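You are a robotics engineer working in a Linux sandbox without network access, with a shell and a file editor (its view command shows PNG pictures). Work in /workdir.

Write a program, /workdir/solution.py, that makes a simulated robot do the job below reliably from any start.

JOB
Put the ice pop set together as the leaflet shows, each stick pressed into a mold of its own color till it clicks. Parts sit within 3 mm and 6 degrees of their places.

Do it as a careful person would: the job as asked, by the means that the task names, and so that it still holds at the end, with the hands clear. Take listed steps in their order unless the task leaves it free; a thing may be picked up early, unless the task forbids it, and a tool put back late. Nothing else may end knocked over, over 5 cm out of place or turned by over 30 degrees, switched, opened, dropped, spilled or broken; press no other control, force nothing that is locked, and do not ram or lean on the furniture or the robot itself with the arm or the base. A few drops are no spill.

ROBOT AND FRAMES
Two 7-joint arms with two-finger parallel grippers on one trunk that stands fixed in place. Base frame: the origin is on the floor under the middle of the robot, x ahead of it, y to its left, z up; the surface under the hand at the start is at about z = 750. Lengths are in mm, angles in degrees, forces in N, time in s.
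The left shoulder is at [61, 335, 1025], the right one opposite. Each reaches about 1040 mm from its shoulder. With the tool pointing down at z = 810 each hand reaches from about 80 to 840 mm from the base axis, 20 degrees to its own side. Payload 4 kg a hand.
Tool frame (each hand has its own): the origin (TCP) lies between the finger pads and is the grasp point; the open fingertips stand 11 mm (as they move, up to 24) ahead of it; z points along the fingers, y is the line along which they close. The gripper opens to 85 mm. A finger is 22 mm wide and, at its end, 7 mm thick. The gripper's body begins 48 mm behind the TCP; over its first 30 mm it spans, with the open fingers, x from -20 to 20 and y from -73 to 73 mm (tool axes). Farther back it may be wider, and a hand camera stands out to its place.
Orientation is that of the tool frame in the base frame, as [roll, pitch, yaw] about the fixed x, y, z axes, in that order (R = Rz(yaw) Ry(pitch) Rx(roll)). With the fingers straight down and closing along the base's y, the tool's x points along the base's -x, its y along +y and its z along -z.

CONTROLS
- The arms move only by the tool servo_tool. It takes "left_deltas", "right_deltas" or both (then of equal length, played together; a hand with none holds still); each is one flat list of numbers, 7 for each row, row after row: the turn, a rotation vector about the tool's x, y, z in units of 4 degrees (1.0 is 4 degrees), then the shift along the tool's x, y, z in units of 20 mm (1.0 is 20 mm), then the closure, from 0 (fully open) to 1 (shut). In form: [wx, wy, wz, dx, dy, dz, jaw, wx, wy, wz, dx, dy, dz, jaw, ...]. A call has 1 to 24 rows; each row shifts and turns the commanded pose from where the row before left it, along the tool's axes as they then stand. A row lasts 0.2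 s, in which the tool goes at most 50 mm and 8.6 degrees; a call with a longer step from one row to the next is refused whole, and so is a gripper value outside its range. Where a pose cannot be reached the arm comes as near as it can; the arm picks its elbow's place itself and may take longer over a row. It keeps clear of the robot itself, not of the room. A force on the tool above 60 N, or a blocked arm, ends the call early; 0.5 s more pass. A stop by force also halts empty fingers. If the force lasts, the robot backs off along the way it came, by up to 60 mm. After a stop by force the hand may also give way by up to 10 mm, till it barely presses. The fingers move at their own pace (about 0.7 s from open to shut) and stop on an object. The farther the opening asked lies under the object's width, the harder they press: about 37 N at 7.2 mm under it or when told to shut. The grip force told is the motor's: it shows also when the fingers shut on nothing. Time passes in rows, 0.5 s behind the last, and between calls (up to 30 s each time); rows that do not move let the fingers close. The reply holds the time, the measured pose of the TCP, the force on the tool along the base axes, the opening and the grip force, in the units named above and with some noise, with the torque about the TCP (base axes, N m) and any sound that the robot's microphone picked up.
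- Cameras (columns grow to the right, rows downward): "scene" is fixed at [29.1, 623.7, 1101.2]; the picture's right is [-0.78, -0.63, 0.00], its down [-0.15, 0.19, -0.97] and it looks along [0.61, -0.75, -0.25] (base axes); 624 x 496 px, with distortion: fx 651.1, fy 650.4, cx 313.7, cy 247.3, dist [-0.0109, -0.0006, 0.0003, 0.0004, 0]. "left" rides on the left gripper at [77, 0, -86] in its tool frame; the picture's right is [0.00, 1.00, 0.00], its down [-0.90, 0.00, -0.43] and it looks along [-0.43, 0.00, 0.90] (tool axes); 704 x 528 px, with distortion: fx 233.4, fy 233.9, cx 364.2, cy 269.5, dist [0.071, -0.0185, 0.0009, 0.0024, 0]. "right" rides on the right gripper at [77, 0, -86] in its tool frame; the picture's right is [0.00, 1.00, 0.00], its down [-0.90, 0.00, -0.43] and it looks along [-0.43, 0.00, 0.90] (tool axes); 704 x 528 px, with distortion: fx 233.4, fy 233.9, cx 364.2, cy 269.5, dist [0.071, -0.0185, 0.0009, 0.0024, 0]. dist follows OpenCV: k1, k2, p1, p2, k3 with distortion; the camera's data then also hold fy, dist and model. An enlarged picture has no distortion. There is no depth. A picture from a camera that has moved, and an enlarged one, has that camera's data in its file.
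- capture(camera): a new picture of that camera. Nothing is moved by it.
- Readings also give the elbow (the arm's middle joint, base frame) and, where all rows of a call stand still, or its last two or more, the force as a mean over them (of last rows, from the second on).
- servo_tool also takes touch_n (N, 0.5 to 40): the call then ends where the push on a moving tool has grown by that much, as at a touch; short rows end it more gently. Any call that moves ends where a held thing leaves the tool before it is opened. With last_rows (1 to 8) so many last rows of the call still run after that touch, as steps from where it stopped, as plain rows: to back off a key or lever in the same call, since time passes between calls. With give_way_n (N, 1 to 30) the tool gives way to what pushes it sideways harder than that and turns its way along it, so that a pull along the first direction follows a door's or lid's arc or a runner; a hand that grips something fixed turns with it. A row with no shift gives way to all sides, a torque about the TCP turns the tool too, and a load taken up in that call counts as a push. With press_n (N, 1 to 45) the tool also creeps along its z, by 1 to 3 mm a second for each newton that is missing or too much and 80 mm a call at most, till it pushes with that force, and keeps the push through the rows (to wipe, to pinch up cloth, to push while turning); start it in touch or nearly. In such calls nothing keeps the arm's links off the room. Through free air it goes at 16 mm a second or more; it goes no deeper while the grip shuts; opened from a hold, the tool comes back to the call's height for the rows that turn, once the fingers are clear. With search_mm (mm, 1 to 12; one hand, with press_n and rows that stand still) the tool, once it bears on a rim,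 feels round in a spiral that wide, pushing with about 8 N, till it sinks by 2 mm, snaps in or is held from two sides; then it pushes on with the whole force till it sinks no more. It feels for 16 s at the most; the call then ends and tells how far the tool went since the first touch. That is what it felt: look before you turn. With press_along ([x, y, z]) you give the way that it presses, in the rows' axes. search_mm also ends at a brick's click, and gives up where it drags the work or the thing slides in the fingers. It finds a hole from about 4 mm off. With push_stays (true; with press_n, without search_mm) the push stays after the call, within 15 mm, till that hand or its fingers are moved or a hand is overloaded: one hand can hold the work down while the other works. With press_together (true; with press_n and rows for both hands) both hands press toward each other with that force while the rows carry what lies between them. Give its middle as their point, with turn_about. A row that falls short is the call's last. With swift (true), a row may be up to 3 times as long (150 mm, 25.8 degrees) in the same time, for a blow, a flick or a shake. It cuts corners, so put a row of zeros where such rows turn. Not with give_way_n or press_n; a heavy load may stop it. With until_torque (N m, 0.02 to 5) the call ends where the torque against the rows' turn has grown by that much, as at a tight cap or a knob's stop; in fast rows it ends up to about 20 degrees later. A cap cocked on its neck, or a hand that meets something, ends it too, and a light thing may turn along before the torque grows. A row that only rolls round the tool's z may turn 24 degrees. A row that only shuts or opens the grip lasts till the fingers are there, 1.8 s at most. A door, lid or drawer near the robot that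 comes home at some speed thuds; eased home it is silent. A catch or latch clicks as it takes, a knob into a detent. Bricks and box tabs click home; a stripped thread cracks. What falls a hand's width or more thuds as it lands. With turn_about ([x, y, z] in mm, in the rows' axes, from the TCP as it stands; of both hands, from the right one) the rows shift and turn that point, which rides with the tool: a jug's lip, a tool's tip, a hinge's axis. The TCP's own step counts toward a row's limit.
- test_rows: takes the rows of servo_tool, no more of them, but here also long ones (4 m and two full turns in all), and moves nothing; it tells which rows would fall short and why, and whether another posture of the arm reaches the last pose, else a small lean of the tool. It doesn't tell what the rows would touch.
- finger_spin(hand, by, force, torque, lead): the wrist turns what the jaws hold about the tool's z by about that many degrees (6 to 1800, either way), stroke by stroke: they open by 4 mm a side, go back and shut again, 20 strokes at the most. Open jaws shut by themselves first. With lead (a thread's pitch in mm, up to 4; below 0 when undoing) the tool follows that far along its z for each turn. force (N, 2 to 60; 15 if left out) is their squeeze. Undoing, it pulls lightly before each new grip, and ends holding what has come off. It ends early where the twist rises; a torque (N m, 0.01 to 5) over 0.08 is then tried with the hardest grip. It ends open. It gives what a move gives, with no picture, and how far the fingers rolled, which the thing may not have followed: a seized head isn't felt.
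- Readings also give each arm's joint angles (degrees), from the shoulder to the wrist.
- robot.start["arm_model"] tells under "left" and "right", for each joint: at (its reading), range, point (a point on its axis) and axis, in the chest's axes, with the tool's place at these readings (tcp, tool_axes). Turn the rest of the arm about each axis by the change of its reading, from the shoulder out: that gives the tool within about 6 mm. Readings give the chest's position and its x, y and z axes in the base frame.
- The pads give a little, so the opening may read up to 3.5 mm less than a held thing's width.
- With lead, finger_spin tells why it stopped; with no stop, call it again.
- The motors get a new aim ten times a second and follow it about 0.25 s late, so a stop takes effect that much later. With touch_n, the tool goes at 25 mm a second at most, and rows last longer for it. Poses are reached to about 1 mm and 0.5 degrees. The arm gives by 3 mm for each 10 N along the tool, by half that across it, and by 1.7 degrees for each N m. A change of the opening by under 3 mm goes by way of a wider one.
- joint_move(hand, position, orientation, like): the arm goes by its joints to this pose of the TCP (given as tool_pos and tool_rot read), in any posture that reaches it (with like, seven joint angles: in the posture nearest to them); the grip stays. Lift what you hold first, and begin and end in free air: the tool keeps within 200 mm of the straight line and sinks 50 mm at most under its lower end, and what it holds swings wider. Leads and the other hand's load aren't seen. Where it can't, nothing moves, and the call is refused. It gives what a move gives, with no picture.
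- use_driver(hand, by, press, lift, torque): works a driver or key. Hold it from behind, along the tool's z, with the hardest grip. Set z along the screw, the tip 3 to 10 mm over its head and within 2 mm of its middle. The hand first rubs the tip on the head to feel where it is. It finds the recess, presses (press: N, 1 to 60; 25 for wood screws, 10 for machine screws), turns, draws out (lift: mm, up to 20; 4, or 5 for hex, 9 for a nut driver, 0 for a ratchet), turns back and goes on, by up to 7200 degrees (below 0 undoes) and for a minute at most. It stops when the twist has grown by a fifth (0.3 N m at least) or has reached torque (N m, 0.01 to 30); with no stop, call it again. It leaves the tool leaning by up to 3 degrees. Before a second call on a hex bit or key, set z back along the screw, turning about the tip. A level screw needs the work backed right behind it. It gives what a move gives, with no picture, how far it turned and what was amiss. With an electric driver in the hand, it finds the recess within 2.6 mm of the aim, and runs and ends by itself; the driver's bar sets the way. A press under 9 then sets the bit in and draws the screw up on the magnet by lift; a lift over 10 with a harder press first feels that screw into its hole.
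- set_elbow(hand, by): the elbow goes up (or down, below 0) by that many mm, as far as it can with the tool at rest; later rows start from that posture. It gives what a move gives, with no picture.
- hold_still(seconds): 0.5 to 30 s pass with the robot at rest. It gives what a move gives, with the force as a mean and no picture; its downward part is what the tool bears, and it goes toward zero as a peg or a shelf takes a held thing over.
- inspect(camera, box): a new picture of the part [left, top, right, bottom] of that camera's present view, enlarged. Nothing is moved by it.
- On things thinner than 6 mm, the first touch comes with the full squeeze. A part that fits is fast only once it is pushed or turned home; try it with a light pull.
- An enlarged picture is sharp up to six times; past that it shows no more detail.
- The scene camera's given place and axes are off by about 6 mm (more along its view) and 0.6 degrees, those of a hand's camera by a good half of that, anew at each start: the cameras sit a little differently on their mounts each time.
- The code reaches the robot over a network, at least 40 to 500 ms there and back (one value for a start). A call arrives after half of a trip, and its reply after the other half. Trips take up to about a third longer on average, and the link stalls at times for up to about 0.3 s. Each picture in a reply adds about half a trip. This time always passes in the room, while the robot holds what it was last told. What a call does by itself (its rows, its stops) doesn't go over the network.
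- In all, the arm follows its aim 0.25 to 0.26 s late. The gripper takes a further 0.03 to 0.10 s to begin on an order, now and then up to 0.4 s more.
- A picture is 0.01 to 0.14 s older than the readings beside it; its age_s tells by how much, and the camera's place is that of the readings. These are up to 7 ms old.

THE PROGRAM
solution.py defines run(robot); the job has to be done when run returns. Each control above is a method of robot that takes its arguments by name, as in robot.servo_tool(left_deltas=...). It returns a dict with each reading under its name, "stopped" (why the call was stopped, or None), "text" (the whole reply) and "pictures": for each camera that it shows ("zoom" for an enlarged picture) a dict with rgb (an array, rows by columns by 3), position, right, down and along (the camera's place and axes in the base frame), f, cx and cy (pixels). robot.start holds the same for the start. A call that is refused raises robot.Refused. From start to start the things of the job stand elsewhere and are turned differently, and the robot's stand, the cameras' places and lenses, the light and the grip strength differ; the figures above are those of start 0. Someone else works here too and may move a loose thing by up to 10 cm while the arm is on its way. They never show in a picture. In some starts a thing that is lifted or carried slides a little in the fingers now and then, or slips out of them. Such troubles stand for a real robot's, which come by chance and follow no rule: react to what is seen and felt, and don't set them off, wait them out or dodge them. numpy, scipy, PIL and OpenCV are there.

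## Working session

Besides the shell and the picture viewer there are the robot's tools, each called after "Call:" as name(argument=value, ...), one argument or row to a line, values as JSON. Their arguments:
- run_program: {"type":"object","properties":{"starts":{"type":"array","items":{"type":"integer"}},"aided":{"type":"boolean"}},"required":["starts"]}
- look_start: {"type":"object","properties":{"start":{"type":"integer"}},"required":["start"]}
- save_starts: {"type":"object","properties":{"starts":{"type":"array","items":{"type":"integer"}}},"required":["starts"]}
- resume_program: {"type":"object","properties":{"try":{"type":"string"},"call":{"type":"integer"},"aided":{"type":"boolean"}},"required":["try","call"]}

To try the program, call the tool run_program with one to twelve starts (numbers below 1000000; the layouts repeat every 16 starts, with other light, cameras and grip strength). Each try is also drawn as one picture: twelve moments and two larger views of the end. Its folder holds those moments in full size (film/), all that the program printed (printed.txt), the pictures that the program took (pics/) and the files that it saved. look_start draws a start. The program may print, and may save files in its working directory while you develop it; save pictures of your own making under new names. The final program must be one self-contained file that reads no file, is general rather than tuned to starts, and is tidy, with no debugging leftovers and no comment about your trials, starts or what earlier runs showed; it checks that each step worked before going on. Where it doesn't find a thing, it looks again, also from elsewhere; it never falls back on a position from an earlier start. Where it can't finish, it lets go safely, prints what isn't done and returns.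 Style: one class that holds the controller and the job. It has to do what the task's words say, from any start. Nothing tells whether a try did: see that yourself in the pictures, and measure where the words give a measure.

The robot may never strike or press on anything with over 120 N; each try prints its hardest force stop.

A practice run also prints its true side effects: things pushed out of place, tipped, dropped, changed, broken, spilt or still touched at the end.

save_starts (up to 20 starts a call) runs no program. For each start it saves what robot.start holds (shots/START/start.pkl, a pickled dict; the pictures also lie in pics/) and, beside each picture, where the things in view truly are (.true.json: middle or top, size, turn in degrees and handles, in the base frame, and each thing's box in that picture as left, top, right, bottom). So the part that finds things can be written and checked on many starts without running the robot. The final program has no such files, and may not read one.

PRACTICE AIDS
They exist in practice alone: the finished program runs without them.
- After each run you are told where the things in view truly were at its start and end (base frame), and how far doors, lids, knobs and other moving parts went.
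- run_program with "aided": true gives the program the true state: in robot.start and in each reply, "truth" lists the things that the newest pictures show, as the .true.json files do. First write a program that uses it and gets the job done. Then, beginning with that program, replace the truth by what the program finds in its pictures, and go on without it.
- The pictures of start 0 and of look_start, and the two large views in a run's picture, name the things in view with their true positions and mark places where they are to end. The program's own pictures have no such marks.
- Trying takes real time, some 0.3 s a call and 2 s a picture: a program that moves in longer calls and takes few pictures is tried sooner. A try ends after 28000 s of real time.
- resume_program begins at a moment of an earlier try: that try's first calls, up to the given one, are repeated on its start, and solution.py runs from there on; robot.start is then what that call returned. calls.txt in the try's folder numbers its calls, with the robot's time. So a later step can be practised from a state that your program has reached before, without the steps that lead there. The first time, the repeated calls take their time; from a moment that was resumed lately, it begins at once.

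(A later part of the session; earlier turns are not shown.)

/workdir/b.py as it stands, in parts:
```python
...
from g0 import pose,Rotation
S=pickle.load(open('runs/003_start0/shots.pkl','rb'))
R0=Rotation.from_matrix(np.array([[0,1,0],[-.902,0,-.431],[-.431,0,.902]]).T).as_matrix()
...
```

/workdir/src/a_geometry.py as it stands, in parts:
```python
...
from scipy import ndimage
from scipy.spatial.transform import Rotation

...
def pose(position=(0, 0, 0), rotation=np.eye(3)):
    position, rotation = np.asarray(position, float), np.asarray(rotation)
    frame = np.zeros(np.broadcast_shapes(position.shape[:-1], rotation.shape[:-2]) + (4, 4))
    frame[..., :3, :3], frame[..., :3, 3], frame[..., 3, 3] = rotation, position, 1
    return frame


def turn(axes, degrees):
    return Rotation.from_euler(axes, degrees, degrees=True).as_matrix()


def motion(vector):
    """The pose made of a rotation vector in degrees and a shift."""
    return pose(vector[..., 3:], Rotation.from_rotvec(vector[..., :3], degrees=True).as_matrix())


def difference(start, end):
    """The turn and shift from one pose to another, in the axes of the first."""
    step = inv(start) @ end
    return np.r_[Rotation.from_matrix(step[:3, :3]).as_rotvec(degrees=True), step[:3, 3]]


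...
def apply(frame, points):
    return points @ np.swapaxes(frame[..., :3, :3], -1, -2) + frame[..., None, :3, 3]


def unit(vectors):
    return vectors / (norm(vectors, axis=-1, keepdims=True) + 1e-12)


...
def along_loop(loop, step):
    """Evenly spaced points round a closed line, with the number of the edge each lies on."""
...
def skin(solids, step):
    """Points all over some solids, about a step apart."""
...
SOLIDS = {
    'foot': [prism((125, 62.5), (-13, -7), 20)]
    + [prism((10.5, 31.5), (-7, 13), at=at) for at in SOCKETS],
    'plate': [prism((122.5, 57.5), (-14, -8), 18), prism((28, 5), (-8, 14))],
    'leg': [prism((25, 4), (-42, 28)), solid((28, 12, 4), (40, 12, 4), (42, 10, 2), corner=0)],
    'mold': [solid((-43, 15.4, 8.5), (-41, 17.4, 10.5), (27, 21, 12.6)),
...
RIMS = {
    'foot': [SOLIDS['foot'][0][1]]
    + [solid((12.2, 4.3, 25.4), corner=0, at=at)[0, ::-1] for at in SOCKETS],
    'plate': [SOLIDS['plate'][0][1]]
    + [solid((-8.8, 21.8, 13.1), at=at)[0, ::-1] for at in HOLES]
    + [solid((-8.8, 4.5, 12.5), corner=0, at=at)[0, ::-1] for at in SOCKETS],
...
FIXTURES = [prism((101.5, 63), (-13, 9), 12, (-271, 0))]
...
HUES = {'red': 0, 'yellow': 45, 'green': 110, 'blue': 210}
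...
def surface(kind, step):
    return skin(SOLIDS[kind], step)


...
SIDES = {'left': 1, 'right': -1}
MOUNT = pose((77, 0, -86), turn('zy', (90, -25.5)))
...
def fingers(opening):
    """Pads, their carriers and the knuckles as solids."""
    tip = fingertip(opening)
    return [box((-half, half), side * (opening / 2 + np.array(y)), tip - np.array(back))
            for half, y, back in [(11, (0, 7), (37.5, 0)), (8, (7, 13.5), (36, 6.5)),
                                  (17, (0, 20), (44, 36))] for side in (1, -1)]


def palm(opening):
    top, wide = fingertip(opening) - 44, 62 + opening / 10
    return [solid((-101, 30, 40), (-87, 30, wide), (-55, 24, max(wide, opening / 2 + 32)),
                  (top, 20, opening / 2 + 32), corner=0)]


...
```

View /workdir/v/m.png

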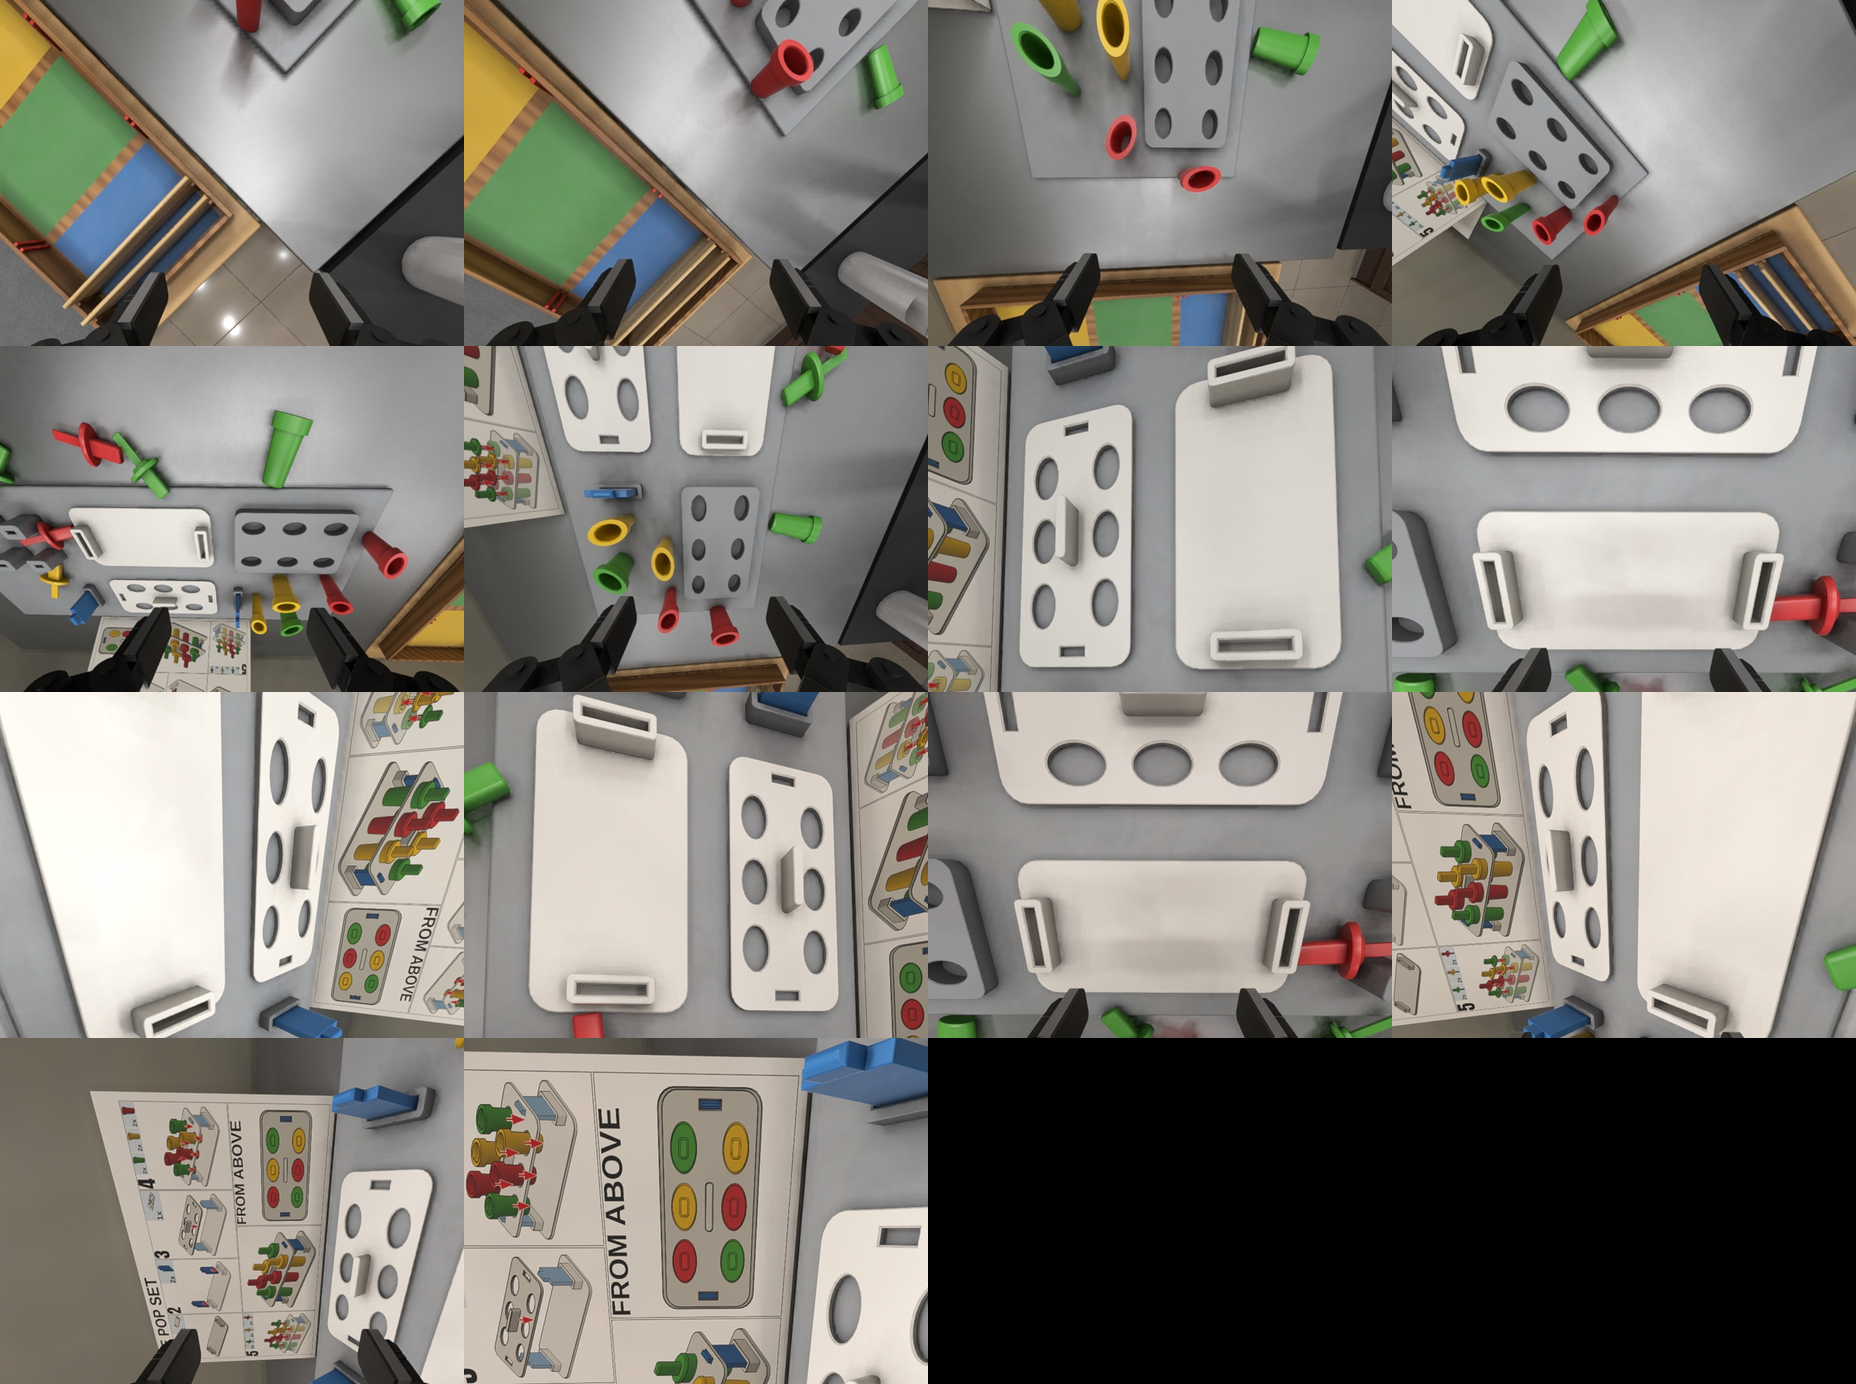

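```bash
cd /workdir && cat > src/b_vision.py <<'E'


# ------------------------------------------------------------------------------- seeing

HAND = 1e4


def part(kind, colour, frame):
    return Record(kind=kind, colour=colour, pose=frame, seated=False)


def bodies(parts):
    return [apply(thing.pose, body) for thing in parts for body in SOLIDS[thing.kind]]


def aimed(eye, target, heading):
    """The tool pose that puts the camera at the eye, with the target clear of the fingers."""
    z = unit(np.subtract(target, eye))
    y = unit(np.cross(z, turn('z', heading)[:, 0]))
    rotation = np.array([np.cross(y, z), y, z]).T @ turn('y', 14)
    return pose(eye - rotation @ MOUNT[:3, 3], rotation)


def colour_maps(rgb):
    """How clearly each pixel has each of the set's colours, in bytes; for white, its brightness."""
    image = cv2.GaussianBlur(rgb.astype('f4'), (0, 0), .7)
    hue, saturation, value = cv2.split(cv2.cvtColor(image, cv2.COLOR_RGB2HSV))
    strength = np.minimum(saturation * value / (value + 15) / .55, 1)
    maps = {name: 255 * strength * np.clip((28 - abs((hue - middle + 180) % 360 - 180)) / 10, 0, 1)
            for name, middle in HUES.items()}
    maps['white'] = np.minimum(image.min(2), 255)
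    return {name: layer.astype('u1') for name, layer in maps.items()}


def project(view, points):
    local = (points - view.pose[:3, 3].astype(points.dtype)) @ view.pose[:3, :3].astype(points.dtype)
    depth = np.maximum(local[..., 2:], 1)
    return view.centre + view.f * local[..., :2] / depth, depth[..., 0]


def sample(image, pixels, outside):
    flat = pixels.astype('f4').reshape(-1, pixels.shape[-2], 2)
    return cv2.remap(image.astype('f4', copy=False), flat, None, cv2.INTER_LINEAR,
                     borderValue=outside).reshape(pixels.shape[:-1])


def cover(view, solids):
    """For each pixel, the top of the highest solid that it may show; the hand tops them all."""
    hand = [apply(view.tool, body) for body in fingers(view.opening) + palm(view.opening)]
    layers = sorted(((body[..., 2].max(), body) for body in solids), key=lambda layer: layer[0])
    image = np.zeros(view.maps['white'].shape, 'f4')
    for top, body in layers + [(HAND, body) for body in hand]:
        pixels, depth = project(view, body.reshape(-1, 3))
        if depth.max() > 1:
            hull = cv2.convexHull(np.clip(pixels, -2e4, 2e4).astype('i4'))
            cv2.fillConvexPoly(image, hull, float(top))
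            cv2.polylines(image, [hull], True, float(top), 3 + int(2 * view.f / depth.mean()))
    return image


def outline(view, thing):
    """Points on a part's outline in a view, and the ways out of the part there in the picture."""
    if thing.kind in RIMS:
        loops = [apply(thing.pose, rim[::-1]) for rim in RIMS[thing.kind]]
    else:
        loops = [body.reshape(-1, 3) for body in bodies([thing])]
        loops = [loop[cv2.convexHull(project(view, loop)[0].astype('f4'), returnPoints=False)[:, 0]]
                 for loop in loops]
    corners = [project(view, loop)[0] for loop in loops]
    outward = [unit(np.roll(loop, -1, 0) - loop)[:, ::-1] * (1, -1) for loop in corners]
    points, ways = [], []
    for index, loop in enumerate(loops):
        spots, edge = along_loop(loop, 4 if thing.kind in RIMS else 2.5)
        pixels, depth = project(view, spots)
        shown = np.ones(len(spots), bool)
        for other in range(0 if thing.kind in RIMS else len(loops)):
            if other != index:
                beyond = pixels @ outward[other].T - (outward[other] * corners[other]).sum(1)
                shown &= beyond.max(1) > .6 * view.f / depth
        points.append(spots[shown])
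        ways.append(outward[index][edge[shown]])
    return np.vstack(points), np.vstack(ways)


def edges(view, thing, covered, reach):
    """Seeks the picture's edge across each visible point of a part's outline.

    Gives the points, the way in space that moves each across its edge, and how far that edge
    is in mm (nan where none lies within reach).
    """
    points, ways = outline(view, thing)
    pixels, depth = project(view, points)
    shown = sample(covered, pixels, HAND) < points[:, 2] + 3
    points, ways, pixels, depth = points[shown], ways[shown], pixels[shown], depth[shown]
    if not len(points):
        return points, points, depth
    span = np.clip(reach * view.f / np.median(depth), 2.5, 80)
    steps = np.arange(-span - 1, span + 1.01, .5)
    line = sample(view.maps[thing.colour], pixels[:, None] + steps[:, None] * ways[:, None], np.nan)
    drop, steps = np.nan_to_num(line[:, :-4] - line[:, 4:]), steps[2:-2]
    peak = np.clip((drop * np.exp(-.5 * (steps / span) ** 2)).argmax(1), 1, len(steps) - 2)
    before, top, after = (drop[np.arange(len(peak)), peak + k] for k in (-1, 0, 1))
    offset = steps[peak] + (before - after) / np.minimum(before - 2 * top + after, -1e-3) / 4
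    found = (top > (9 if thing.colour == 'white' else 35)) & (top >= np.maximum(before, after))
    across = np.c_[ways, -(ways * (pixels - view.centre)).sum(1) / view.f] @ view.pose[:3, :3].T
    return points, across, np.where(found, offset * depth / view.f, np.nan)


def leverage(frame, points, across):
    """How a small motion in a frame's axes moves points across their edges."""
    across = across @ frame[:3, :3]
    return np.c_[np.radians(np.cross(apply(inv(frame), points), across)), across]


def robust_step(rows, offsets, scale, spread, drift):
    """The motion that best closes the offsets, with outliers weighed down and a pull to the start."""
    rows, offsets = rows[np.isfinite(offsets)], offsets[np.isfinite(offsets)]
    step, pull = np.zeros(len(spread)), 1 / np.square(spread)
    for _ in range(4):
        weighed = rows.T / (1 + ((offsets - rows @ step) / scale) ** 2) / (3 * scale) ** 2
        step = np.linalg.solve(weighed @ rows + np.diag(pull), weighed @ offsets - pull * drift)
    return step


def refine(thing, sights, spread, reaches=(5, 4, 3, 2, 1.5, 1, 1)):
    """Fits a part's pose to its outline in views with their covers.

    The spread is how far each turn and shift may be off. Gives the share of the outline that fits.
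    """
    start = thing.pose
    for reach in reaches:
        points, across, offsets = map(np.concatenate, zip(*(
            edges(view, thing, covered, reach) for view, covered in sights)))
        thing.pose = thing.pose @ motion(robust_step(
            leverage(thing.pose, points, across), offsets, reach / 3, spread,
            difference(start, thing.pose)))
    return (abs(offsets) < 1).sum() / (len(offsets) + 5)


def calibrate(views, things, mounts):
    """Fits the cameras' mounts together with the poses of some level parts."""
    spread = np.r_[np.tile((1, 1, 1, 5, 5, 8), len(mounts)),
                   np.tile((.02, .02, 5, 10, 10, 1), len(things))]
    drift = np.zeros(len(spread))
    for reach in (12, 10, 8, 6, 4, 3, 2, 1.5, 1, 1):
        rows, offsets = [], []
        for view in views:
            covered, mount = cover(view, []), list(mounts).index(view.hand)
            for index, thing in enumerate(things, len(mounts)):
                points, across, offset = edges(view, thing, covered, reach)
                row = np.zeros((len(points), len(spread)))
                row[:, 6 * mount:6 * mount + 6] = -leverage(view.pose, points, across)
                row[:, 6 * index:6 * index + 6] = leverage(thing.pose, points, across)
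                rows.append(row)
                offsets.append(offset)
        step = robust_step(np.vstack(rows), np.concatenate(offsets), reach / 4, spread, drift)
        drift += step
        moves = iter(motion(step.reshape(-1, 6)))
        for hand in mounts:
            mounts[hand] = mounts[hand] @ next(moves)
        for thing in things:
            thing.pose = thing.pose @ next(moves)
        for view in views:
            view.pose = view.tool @ mounts[view.hand]
    return np.mean(abs(np.concatenate(offsets)) < 1)


def find_white(kind, views, height):
    """Finds the foot or the plate, lying level with its middle at a height, in a plan of the views."""
    top = height + RIMS[kind][0][0, 2]
    grid = np.stack(np.meshgrid(np.arange(150., 950, 2.5), np.arange(-650., 650, 2.5), top,
                                indexing='ij'), -1)[:, :, 0]
    total, count = 0, 1e-3
    for view in views:
        pixels = project(view, grid)[0]
        shown = sample(cover(view, []), pixels, HAND) < 1
        brightness = np.log(view.maps['white'] + np.float32(10))
        total = total + shown * sample(brightness - np.median(brightness), pixels, 0)
        count = count + shown
    plan = (total / count).astype('f4')
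    plan -= cv2.GaussianBlur(plan, (0, 0), 5)
    matches = []
    for yaw in range(-180, 0, 3):
        shape = np.zeros((121, 121), 'f4')
        for index, rim in enumerate(RIMS[kind]):
            corners = (rim @ turn('z', yaw).T)[:, 1::-1] / 2.5 + 60
            cv2.fillPoly(shape, [(16 * corners).astype('i4')], float(index == 0), shift=4)
        shape -= cv2.GaussianBlur(shape, (0, 0), 5)
        scores = cv2.filter2D(np.clip(plan, -.15, .15), -1, shape / abs(shape).sum() / .15)
        matches.append((scores.max(), scores.argmax(), yaw))
    score, cell, yaw = max(matches)
    place = (*grid.reshape(-1, 3)[cell, :2], height)
    return part(kind, 'white', pose(place, turn('z', yaw))), score
E
cat > dev.py <<'E'
import pickle,sys,time,glob
exec(''.join(open(f'/workdir/src/{n}.py').read() for n in ('a_geometry','b_vision')))
np.set_printoptions(suppress=True,linewidth=160,precision=2)
def load(run):
    S=pickle.load(open(run+'/shots.pkl','rb'));V=[];gain={}
    for p in S:
        h=p['hand']
        if h not in gain:
            m=np.median(np.concatenate([q['rgb'][::8,::8].reshape(-1,3) for q in S if q['hand']==h][2:6]),0);gain[h]=m.mean()/m
        V.append(Record(hand=h,tool=p['tool'],opening=p['opening'],pose=p['tool']@MOUNT,f=p['f'],centre=np.array([p['cx'],p['cy']],'f4'),maps=colour_maps(p['rgb']*gain[h]),rgb=p['rgb'],tag=p.get('tag'),truth=p['truth']))
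    return V
def truths(V):
    out=[]
    for v in V:
        for t in v.truth or []:
            if not any(t['name']==o['name'] and norm(np.subtract(t['centre'],o['centre']))<2 for o in out): out.append(t)
    return out
def draw(v,things,cov=None):
    im=v.rgb.copy()
    if cov is not None: im[cov>5000]=im[cov>5000]//2+np.array([0,0,100],'u1')
    for t in things:
        p,_=outline(v,t);u,_=project(v,p)
        for a in u:
            if abs(a).max()<3000: cv2.circle(im,tuple((a*16).astype(int)),12,(255,0,255),-1,cv2.LINE_AA,4)
    c=np.zeros((528,704,3),'u1');c[:min(528,im.shape[0]),:min(704,im.shape[1])]=im[:528,:704];return c
def show(ims,cols=3,sc=.8,name='v/m.png'):
    ims=list(ims);ims+=[ims[0]*0]*(-len(ims)%cols)
    M=np.vstack([np.hstack(ims[i:i+cols]) for i in range(0,len(ims),cols)]);cv2.imwrite('/workdir/'+name,cv2.resize(M,None,fx=sc,fy=sc,interpolation=cv2.INTER_AREA)[...,::-1])
def pp(T): return str(T[:3,3].round(1))+str(Rotation.from_matrix(T[:3,:3]).as_euler('ZXZ' if abs(T[2,2])<.99 else 'ZXY',degrees=True).round(1))
E
cat > t1.py <<'E'
from dev import *
for run in sys.argv[1:]:
    V=load(run);sv=[v for v in V if v.tag=='survey'];t=time.time()
    f,s1=find_white('foot',sv,775);p,s2=find_white('plate',sv,776);print(pp(f.pose),s1,pp(p.pose),s2,time.time()-t)
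    M=dict.fromkeys(SIDES,MOUNT);print(calibrate(V,[f,p],M),time.time()-t)
    print(pp(f.pose),pp(p.pose),[M[h][:3,3] for h in M],[difference(MOUNT,M[h])[:3] for h in M])
    print([round(float(np.nanmedian(abs(np.concatenate([edges(v,x,cover(v,[]),1)[2] for x in (f,p)]+[[9]])))),2) for v in V])
show([draw(V[i],[f,p],cover(V[i],[])) for i in (4,5,6,7,8,17)])
E
python3 t1.py runs/008_start7 runs/008_start0
```

```text
[540.  20. 775.][-90.   0.   0.] 0.34701416 [700.   27.5 776. ][-90.   0.   0.] 0.61079746 2.76765775680542
0.8383671217763067 5.3598573207855225
[537.9  30.  774.2][-89.9  -0.   -0. ] [697.9  30.1 775.7][-90.   0.  -0.] [array([ 73.61,   1.07, -80.73]), array([ 78.62,   1.57, -86.29])] [array([ 0.33, -0.04, -0.18]), array([ 0.31, -0.49,  0.11])]
[9.0, 0.95, 0.29, 0.13, 0.19, 0.33, 0.18, 0.26, 0.13, 9.0, 0.16, 0.36, 0.16, 0.2, 0.31, 0.17, 0.12, 0.28, 0.13, 0.09]
[ 702.5 -120.   775. ][-90.   0.   0.] 0.34727925 [ 695. -120.  776.][-90.   0.   0.] 0.6117583 2.629926919937134
0.6673361067278726 4.971204996109009
[ 703.3 -121.9  774.2][-89.9   0.    0. ] [ 698.1 -119.7  775.7][-90.   0.  -0.] [array([ 75.62,  -2.13, -84.33]), array([ 77.31,  -0.03, -92.61])] [array([-0.  ,  0.1 , -0.16]), array([ 0.2 , -0.04,  0.04])]
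[9.0, 9.0, 9.0, 0.16, 0.24, 0.33, 0.09, 0.1, 0.19, 9.0, 9.0, 0.17, 0.23, 0.2, 0.26, 0.11, 0.1, 0.14, 0.09, 0.06]
```

View /workdir/v/m.png

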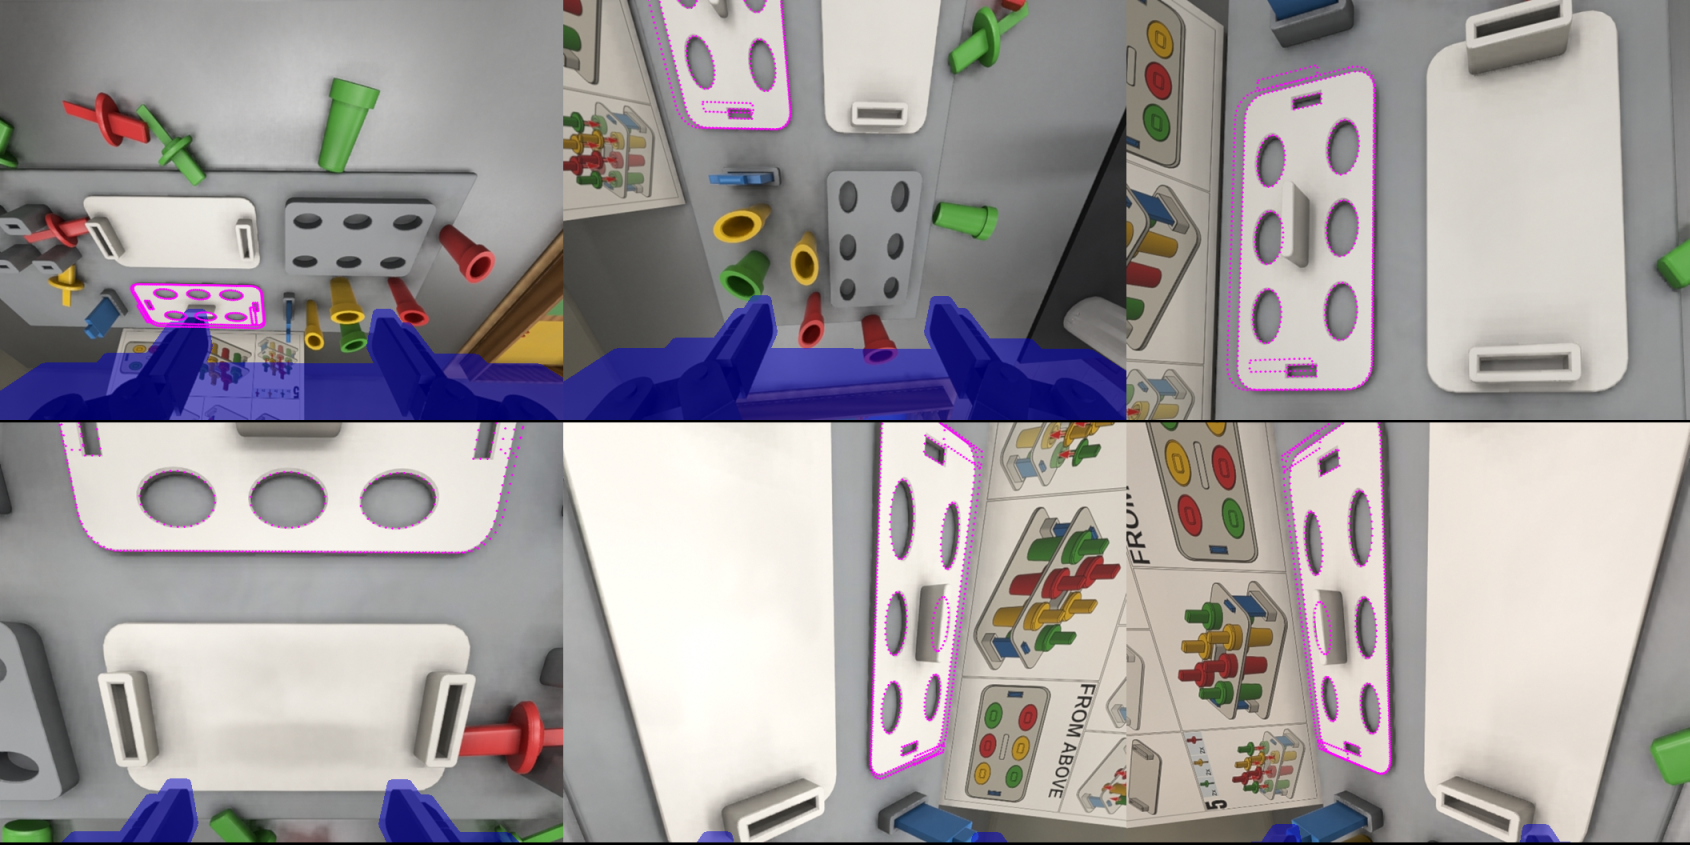

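```bash
cd /workdir && python3 - <<'E'
s=open('src/b_vision.py').read()
s=s[:s.index('def find_white')]
s+='''def plan_view(view, image, height, outside=0):
    """A picture laid out on the plan's grid, as if all that it shows lay at one height."""
    rotation, eye = view.pose[:3, :3].T, view.pose[:3, 3]
    lens = np.array([[view.f, 0, view.centre[0]], [0, view.f, view.centre[1]], [0, 0, 1]])
    warp = lens @ rotation @ np.c_[(0, CELL, 0), (CELL, 0, 0), (*PLAN_CORNER, height) - eye]
    return cv2.warpPerspective(image, warp, PLAN_CELLS[::-1], borderValue=outside,
                               flags=cv2.INTER_LINEAR | cv2.WARP_INVERSE_MAP)


def find_white(kind, views, height, solids):
    """Where the foot or the plate best fits the views, lying level with its middle at a height."""
    top, total, count = height + RIMS[kind][0][0, 2], 0, .1
    for view in views:
        shown = plan_view(view, cover(view, solids), top, HAND) < 1
        brightness = np.log(view.maps['white'] + np.float32(10))
        total += shown * plan_view(view, brightness - np.median(brightness), top)
        count += shown
    plan = (total / count).astype('f4')
    plan = np.clip(plan - cv2.GaussianBlur(plan, (0, 0), 6), -.15, .15) * (count > 1)
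    matches = []
    for yaw in range(-180, 0, 3):
        shape = np.zeros((111, 111), 'f4')
        for index, rim in enumerate(RIMS[kind]):
            corners = (rim @ turn('z', yaw).T)[:, 1::-1] / CELL + 55
            cv2.fillPoly(shape, [(16 * corners).astype('i4')], float(index == 0), shift=4)
        shape -= cv2.GaussianBlur(shape, (0, 0), 6)
        scores = cv2.filter2D(plan, -1, shape / abs(shape).sum() / .15)
        matches.append((scores.max(), scores.argmax(), yaw))
    score, cell, yaw = max(matches)
    place = PLAN_CORNER + CELL * np.array(np.unravel_index(cell, PLAN_CELLS))
    return part(kind, 'white', pose((*place, height), turn('z', yaw))), score


def colour_votes(sights, levels):
    """For each colour and each cell of space, the share of the views that show the colour there."""
    layers = [(view, covered, np.dstack([view.maps[name] for name in HUES]))
              for view, covered in sights]
    votes = np.zeros((len(HUES), *PLAN_CELLS, len(levels)), 'u1')
    for index, height in enumerate(levels):
        ayes, voters = 0, np.float32(.3)
        for view, covered, colours in layers:
            top = plan_view(view, covered, height, HAND)[..., None]
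            seen = plan_view(view, colours, height) * (top < HAND / 2) / np.float32(255)
            screened = np.maximum(seen.max(-1, keepdims=True), top > height + 3)
            ayes += seen
            voters += seen + (1 - seen) * (1 - .75 * screened) * (top < HAND / 2)
        votes[..., index] = np.moveaxis(255 * ayes / voters, -1, 0)
    return votes


@lru_cache(None)
def probes(kind):
    """Points within a part and round it, with weights that reward colour within and none outside."""
    random = np.random.default_rng(0)
    inside = np.vstack([random.permutation((skin([body], 3) - body.mean((0, 1))) * .8
                                           + body.mean((0, 1)))[:30] for body in SOLIDS[kind]])
    cloud = random.uniform(-60, 60, (20000, 3))
    gap = KDTree(surface(kind, 2)).query(cloud)[0]
    outside = cloud[(gap > 6) & (gap < 9) & (norm(cloud[:, :2] / (20, 11), axis=1) > 1)][:80]
    return np.vstack([inside, outside]), np.r_[np.full(len(inside), 1 / len(inside)),
                                               np.full(len(outside), -.7 / len(outside))] / 255


@lru_cache(None)
def attitudes():
    return turn('ZXZ', [(yaw, tilt, roll) for tilt in range(0, 181, 15) for roll in range(0, 180, 20)
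                        for yaw in np.arange(0, 360, 15 / max(np.sin(np.radians(tilt)), .01))])


def likely_poses(kind, votes, corner, seed):
    """A few different poses of a part round a seed point that agree best with a colour's votes."""
    points, weights = probes(kind)
    random = np.random.default_rng(0)

    def agreement(frames):
        index = np.rint((apply(frames, points) - corner) / CELL).astype(int)
        return votes.take(np.ravel_multi_index(np.moveaxis(index, -1, 0), votes.shape, 'clip')) @ weights

    frames = pose(seed, attitudes())[:, None] @ pose([(0, 0, z) for z in range(-32, 33, 8)])
    scores = np.stack([agreement(column) for column in frames.swapaxes(0, 1)], 1)
    frames = frames[np.arange(len(frames)), scores.argmax(1)][np.argsort(-scores.max(1))[:160:4]]
    for size in np.geomspace(1, .2, 9):
        steps = random.normal(size=(40, 6)) * (8, 8, 16, 4, 4, 4) * size
        trials = frames[:, None] @ motion(np.vstack([np.zeros(6), steps]))
        frames = trials[np.arange(len(frames)), agreement(trials).argmax(1)]
    scores, chosen = agreement(frames), []
    for index in np.argsort(-scores):
        if all(abs(np.diag(inv(frames[other]) @ frames[index])[:3] * (0, 0, 1)).sum() < .95
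               or (frames[other, :3, 2] @ frames[index, :3, 2] < 0)
               or abs(frames[other, :3, 0] @ frames[index, :3, 0]) < .85 for other in chosen):
            chosen.append(index)
    return [(scores[index], frames[index]) for index in chosen[:3]]


def showing(sights, thing):
    """Those of the views that have a part's middle in the picture."""
    return [(view, covered) for view, covered in sights
            if sample(covered, project(view, thing.pose[None, :3, 3])[0], HAND)[0] < HAND / 2]


def find_coloured(views, solids, known, missing, table):
    """Finds the missing parts, given as (kind, colour), among known solids and parts."""
    sights = [(view, cover(view, solids + bodies(known))) for view in views]
    corner = np.array((*PLAN_CORNER, table - 1))
    levels = corner[2] + CELL * np.arange(54)
    found, missing = [], list(missing)
    for colour, votes in zip(HUES, colour_votes(sights, levels)):
        votes[..., 0] = 0
        seeds = ndimage.gaussian_filter(votes, 1.5)

        def erase(points):
            index = np.clip(np.rint((points - corner) / CELL), 1, np.subtract(votes.shape, 2))
            for offset in product((-1, 0, 1), repeat=3):
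                votes[tuple((index + offset).astype(int).T)] = 0

        for thing in known:
            if thing.colour == colour:
                erase(apply(thing.pose, surface(thing.kind, 2)))
        seeds = ndimage.gaussian_filter(votes, 1.5)
        for _ in range(10):
            kinds = {kind for kind, hue in missing if hue == colour}
            if not kinds or seeds.max() < 90:
                break
            cell = np.array(np.unravel_index(seeds.argmax(), seeds.shape))
            trials = []
            for kind in sorted(kinds):
                for score, frame in likely_poses(kind, votes, corner, corner + CELL * cell):
                    thing = part(kind, colour, frame)
                    if score > .3 and showing(sights, thing):
                        trials.append((refine(thing, showing(sights, thing), FREE), score, thing))
            LOG(colour, seeds.max(), corner + CELL * cell, [(t.kind[0], round(s, 2), round(f, 2)) for f, s, t in trials])
            fit, _, thing = max(trials, key=lambda trial: trial[0], default=(0, 0, None))
            spent = cell[None]
            if fit > .5:
                found.append(thing)
                missing.remove((thing.kind, colour))
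                erase(apply(thing.pose, surface(thing.kind, 2)))
                spent = np.rint((apply(thing.pose, surface(thing.kind, 8)) - corner) / CELL).astype(int)
            for x, y, z in np.maximum(spent - 4, 0):
                seeds[x:x + 9, y:y + 9, z:z + 9] = 0
    for thing in found:
        others = solids + bodies([other for other in known + found if other is not thing])
        thing.fit = refine(thing, [(view, cover(view, others)) for view, _ in showing(sights, thing)], FREE)
    return found
'''
s=s.replace("HAND = 1e4\n","HAND = 1e4\nCELL, PLAN_CORNER, PLAN_CELLS = 3, (190, -660), (236, 434)\nFREE = np.array((10, 10, 15, 5, 5, 5))\nLOG=lambda *a:None\n")
open('src/b_vision.py','w').write(s)
s=open('src/a_geometry.py').read()
s=s.replace("from scipy.spatial.transform","from scipy.spatial import KDTree\nfrom scipy.spatial.transform")
open('src/a_geometry.py','w').write(s)
E
cat > t2.py <<'E'
import dev
from dev import *
if '-v' in sys.argv: dev.LOG=print
ALL=[('leg','blue')]*2+[(k,c) for k in('mold','stick') for c in('red','yellow','green')]*2
def scene(run):
    V=load(run);sv=[v for v in V if v.tag=='survey'];t=time.time()
    p,s2=find_white('plate',sv,776,[]);f,s1=find_white('foot',sv,775,bodies([p]))
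    M=dict.fromkeys(SIDES,MOUNT);c=calibrate(V,[f,p],M);t1=time.time()
    fix=[apply(f.pose,b) for b in FIXTURES]
    F=find_coloured(sv,fix,[f,p],ALL,f.pose[2,3]-25)
    print(run,pp(f.pose),np.round([s1,s2,c],2),'time',round(t1-t,1),round(time.time()-t1,1),len(F))
    return V,sv,f,p,F
if __name__=='__main__':
  for run in sys.argv[1:]:
    if run[0]=='-':continue
    V,sv,f,p,F=scene(run);TR=truths(V);o=[]
    for x in F:
        t=min((t for t in TR if x.kind in t['name'] and x.colour in t['name']),key=lambda t:norm(t['centre']-x.pose[:3,3]))
        e=x.pose[:3,3]-t['centre'];tl=np.degrees(np.arccos(x.pose[2,2]))
        o.append(f"{x.colour[0]}{x.kind[0]} {x.fit:.2f} {norm(e):.1f} {tl-t['tilt']:.0f}")
    print(' | '.join(o))
  show([draw(sv[i],F) for i in (2,3,4,8,9,10)])
E
python3 t2.py runs/008_start7; python3 t2.py -v runs/008_start0
```

```text
runs/008_start7 [537.9  30.  774.2][-89.9  -0.   -0. ] [0.33 0.62 0.84] time 3.0 39.4 14
rs 0.68 1.5 0 | rm 0.72 1.1 0 | rm 0.70 1.0 0 | rs 0.68 1.1 -0 | ys 0.55 2.1 -1 | ym 0.75 0.9 0 | ym 0.71 0.3 0 | ys 0.59 1.8 0 | gs 0.67 1.0 0 | gm 0.67 0.6 0 | gm 0.75 0.3 0 | gs 0.69 0.7 -0 | bl 0.77 0.2 0 | bl 0.74 0.8 0
red 240 [ 385.  -156.   763.2] [('m', np.float64(0.68), np.float64(0.09)), ('m', np.float64(0.66), np.float64(0.14)), ('m', np.float64(0.65), np.float64(0.13)), ('s', np.float64(0.74), np.float64(0.64)), ('s', np.float64(0.73), np.float64(0.18)), ('s', np.float64(0.71), np.float64(0.13))]
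red 240 [526.  294.  778.2] [('m', np.float64(0.72), np.float64(0.74)), ('m', np.float64(0.69), np.float64(0.74)), ('m', np.float64(0.68), np.float64(0.16)), ('s', np.float64(0.64), np.float64(0.12)), ('s', np.float64(0.64), np.float64(0.06)), ('s', np.float64(0.62), np.float64(0.08))]
red 237 [622.  237.  835.2] [('m', np.float64(0.71), np.float64(0.77)), ('m', np.float64(0.67), np.float64(0.76)), ('m', np.float64(0.64), np.float64(0.2)), ('s', np.float64(0.64), np.float64(0.16)), ('s', np.float64(0.62), np.float64(0.1)), ('s', np.float64(0.62), np.float64(0.32))]
red 236 [ 520.  -282.   784.2] [('s', np.float64(0.63), np.float64(0.09)), ('s', np.float64(0.62), np.float64(0.08)), ('s', np.float64(0.61), np.float64(0.07))]
red 235 [ 520.  -267.   772.2] [('s', np.float64(0.65), np.float64(0.05)), ('s', np.float64(0.64), np.float64(0.08)), ('s', np.float64(0.63), np.float64(0.13))]
red 231 [ 535.  -285.   781.2] [('s', np.float64(0.65), np.float64(0.12)), ('s', np.float64(0.64), np.float64(0.05)), ('s', np.float64(0.62), np.float64(0.06))]
red 226 [ 520.  -291.   769.2] [('s', np.float64(0.65), np.float64(0.08)), ('s', np.float64(0.64), np.float64(0.06)), ('s', np.float64(0.63), np.float64(0.15))]
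red 224 [ 520.  -267.   787.2] [('s', np.float64(0.64), np.float64(0.06)), ('s', np.float64(0.63), np.float64(0.14)), ('s', np.float64(0.63), np.float64(0.08))]
red 213 [ 517.  -252.   772.2] [('s', np.float64(0.65), np.float64(0.1)), ('s', np.float64(0.64), np.float64(0.08)), ('s', np.float64(0.64), np.float64(0.06))]
red 213 [ 520.  -285.   799.2] [('s', np.float64(0.64), np.float64(0.04)), ('s', np.float64(0.63), np.float64(0.16)), ('s', np.float64(0.62), np.float64(0.12))]
yellow 239 [ 625.  -348.   775.2] [('m', np.float64(0.62), np.float64(0.1)), ('m', np.float64(0.61), np.float64(0.15)), ('m', np.float64(0.61), np.float64(0.09)), ('s', np.float64(0.68), np.float64(0.1)), ('s', np.float64(0.65), np.float64(0.36)), ('s', np.float64(0.63), np.float64(0.09))]
yellow 238 [628.  138.  832.2] [('m', np.float64(0.69), np.float64(0.67)), ('m', np.float64(0.65), np.float64(0.3)), ('m', np.float64(0.63), np.float64(0.17)), ('s', np.float64(0.64), np.float64(0.07)), ('s', np.float64(0.61), np.float64(0.11)), ('s', np.float64(0.61), np.float64(0.13))]
yellow 237 [691.  102.  775.2] [('m', np.float64(0.67), np.float64(0.19)), ('m', np.float64(0.65), np.float64(0.24)), ('m', np.float64(0.63), np.float64(0.59)), ('s', np.float64(0.64), np.float64(0.15)), ('s', np.float64(0.62), np.float64(0.08)), ('s', np.float64(0.61), np.float64(0.06))]
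yellow 235 [ 640.  -348.   769.2] [('s', np.float64(0.67), np.float64(0.1)), ('s', np.float64(0.64), np.float64(0.53)), ('s', np.float64(0.63), np.float64(0.12))]
yellow 234 [748.  525.  799.2] [('s', np.float64(0.51), np.float64(0.07)), ('s', np.float64(0.51), np.float64(0.04)), ('s', np.float64(0.5), np.float64(0.02))]
yellow 234 [760.  540.  790.2] [('s', np.float64(0.58), np.float64(0.03)), ('s', np.float64(0.56), np.float64(0.02)), ('s', np.float64(0.55), np.float64(0.03))]
yellow 233 [754.  537.  766.2] [('s', np.float64(0.56), np.float64(0.04)), ('s', np.float64(0.55), np.float64(0.01)), ('s', np.float64(0.55), np.float64(0.07))]
yellow 233 [763.  525.  793.2] [('s', np.float64(0.56), np.float64(0.0)), ('s', np.float64(0.55), np.float64(0.03)), ('s', np.float64(0.55), np.float64(0.01))]
yellow 233 [769.  531.  769.2] [('s', np.float64(0.56), np.float64(0.01)), ('s', np.float64(0.55), np.float64(0.02)), ('s', np.float64(0.55), np.float64(0.0))]
yellow 233 [769.  555.  778.2] [('s', np.float64(0.57), np.float64(0.02)), ('s', np.float64(0.56), np.float64(0.01)), ('s', np.float64(0.56), np.float64(0.04))]
green 233 [700.  171.  847.2] [('m', np.float64(0.64), np.float64(0.58)), ('m', np.float64(0.6), np.float64(0.6)), ('m', np.float64(0.57), np.float64(0.12)), ('s', np.float64(0.62), np.float64(0.18)), ('s', np.float64(0.61), np.float64(0.19)), ('s', np.float64(0.6), np.float64(0.15))]
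green 230 [361.  108.  763.2] [('m', np.float64(0.75), np.float64(0.66)), ('m', np.float64(0.73), np.float64(0.23)), ('m', np.float64(0.66), np.float64(0.13)), ('s', np.float64(0.69), np.float64(0.1)), ('s', np.float64(0.62), np.float64(0.07)), ('s', np.float64(0.62), np.float64(0.11))]
green 226 [ 415.  -324.   769.2] [('s', np.float64(0.73), np.float64(0.65)), ('s', np.float64(0.71), np.float64(0.59)), ('s', np.float64(0.66), np.float64(0.17))]
green 226 [415.  -84.  763.2] [('s', np.float64(0.69), np.float64(0.16)), ('s', np.float64(0.67), np.float64(0.55)), ('s', np.float64(0.67), np.float64(0.54))]
blue 213 [ 697.  -297.   808.2] [('l', np.float64(0.64), np.float64(0.35)), ('l', np.float64(0.63), np.float64(0.55)), ('l', np.float64(0.63), np.float64(0.27))]
blue 208 [496.  579.  769.2] [('l', np.float64(0.61), np.float64(0.17)), ('l', np.float64(0.61), np.float64(0.14)), ('l', np.float64(0.59), np.float64(0.05))]
blue 208 [511.  567.  763.2] [('l', np.float64(0.63), np.float64(0.23)), ('l', np.float64(0.6), np.float64(0.23)), ('l', np.float64(0.58), np.float64(0.16))]
blue 207 [490.  576.  784.2] [('l', np.float64(0.59), np.float64(0.06)), ('l', np.float64(0.56), np.float64(0.03)), ('l', np.float64(0.55), np.float64(0.15))]
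blue 206 [457.  609.  769.2] [('l', np.float64(0.56), np.float64(0.01)), ('l', np.float64(0.56), np.float64(0.39)), ('l', np.float64(0.56), np.float64(0.03))]
blue 206 [466.  606.  784.2] [('l', np.float64(0.56), np.float64(0.16)), ('l', np.float64(0.55), np.float64(0.02)), ('l', np.float64(0.53), np.float64(0.1))]
blue 206 [472.  600.  799.2] [('l', np.float64(0.49), np.float64(0.0)), ('l', np.float64(0.48), np.float64(0.01)), ('l', np.float64(0.48), np.float64(0.0))]
blue 206 [478.  600.  769.2] [('l', np.float64(0.58), np.float64(0.01)), ('l', np.float64(0.58), np.float64(0.04)), ('l', np.float64(0.58), np.float64(0.01))]
blue 206 [481.  582.  766.2] [('l', np.float64(0.62), np.float64(0.41)), ('l', np.float64(0.59), np.float64(0.09)), ('l', np.float64(0.57), np.float64(0.04))]
blue 206 [487.  591.  784.2] [('l', np.float64(0.59), np.float64(0.05)), ('l', np.float64(0.55), np.float64(0.01)), ('l', np.float64(0.52), np.float64(0.14))]
runs/008_start0 [ 538.  -119.9  774.2][-90.  -0.  -0.] [0.31 0.64 0.82] time 3.5 53.1 11
rs 0.64 0.6 0 | rm 0.74 1.0 0 | rm 0.79 1.2 0 | ym 0.71 1.1 1 | ym 0.65 1.3 0 | ys 0.58 1.4 0 | gm 0.66 2.2 0 | gm 0.66 1.1 0 | gs 0.65 1.2 0 | gs 0.62 0.5 -1 | bl 0.54 1.2 179
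```

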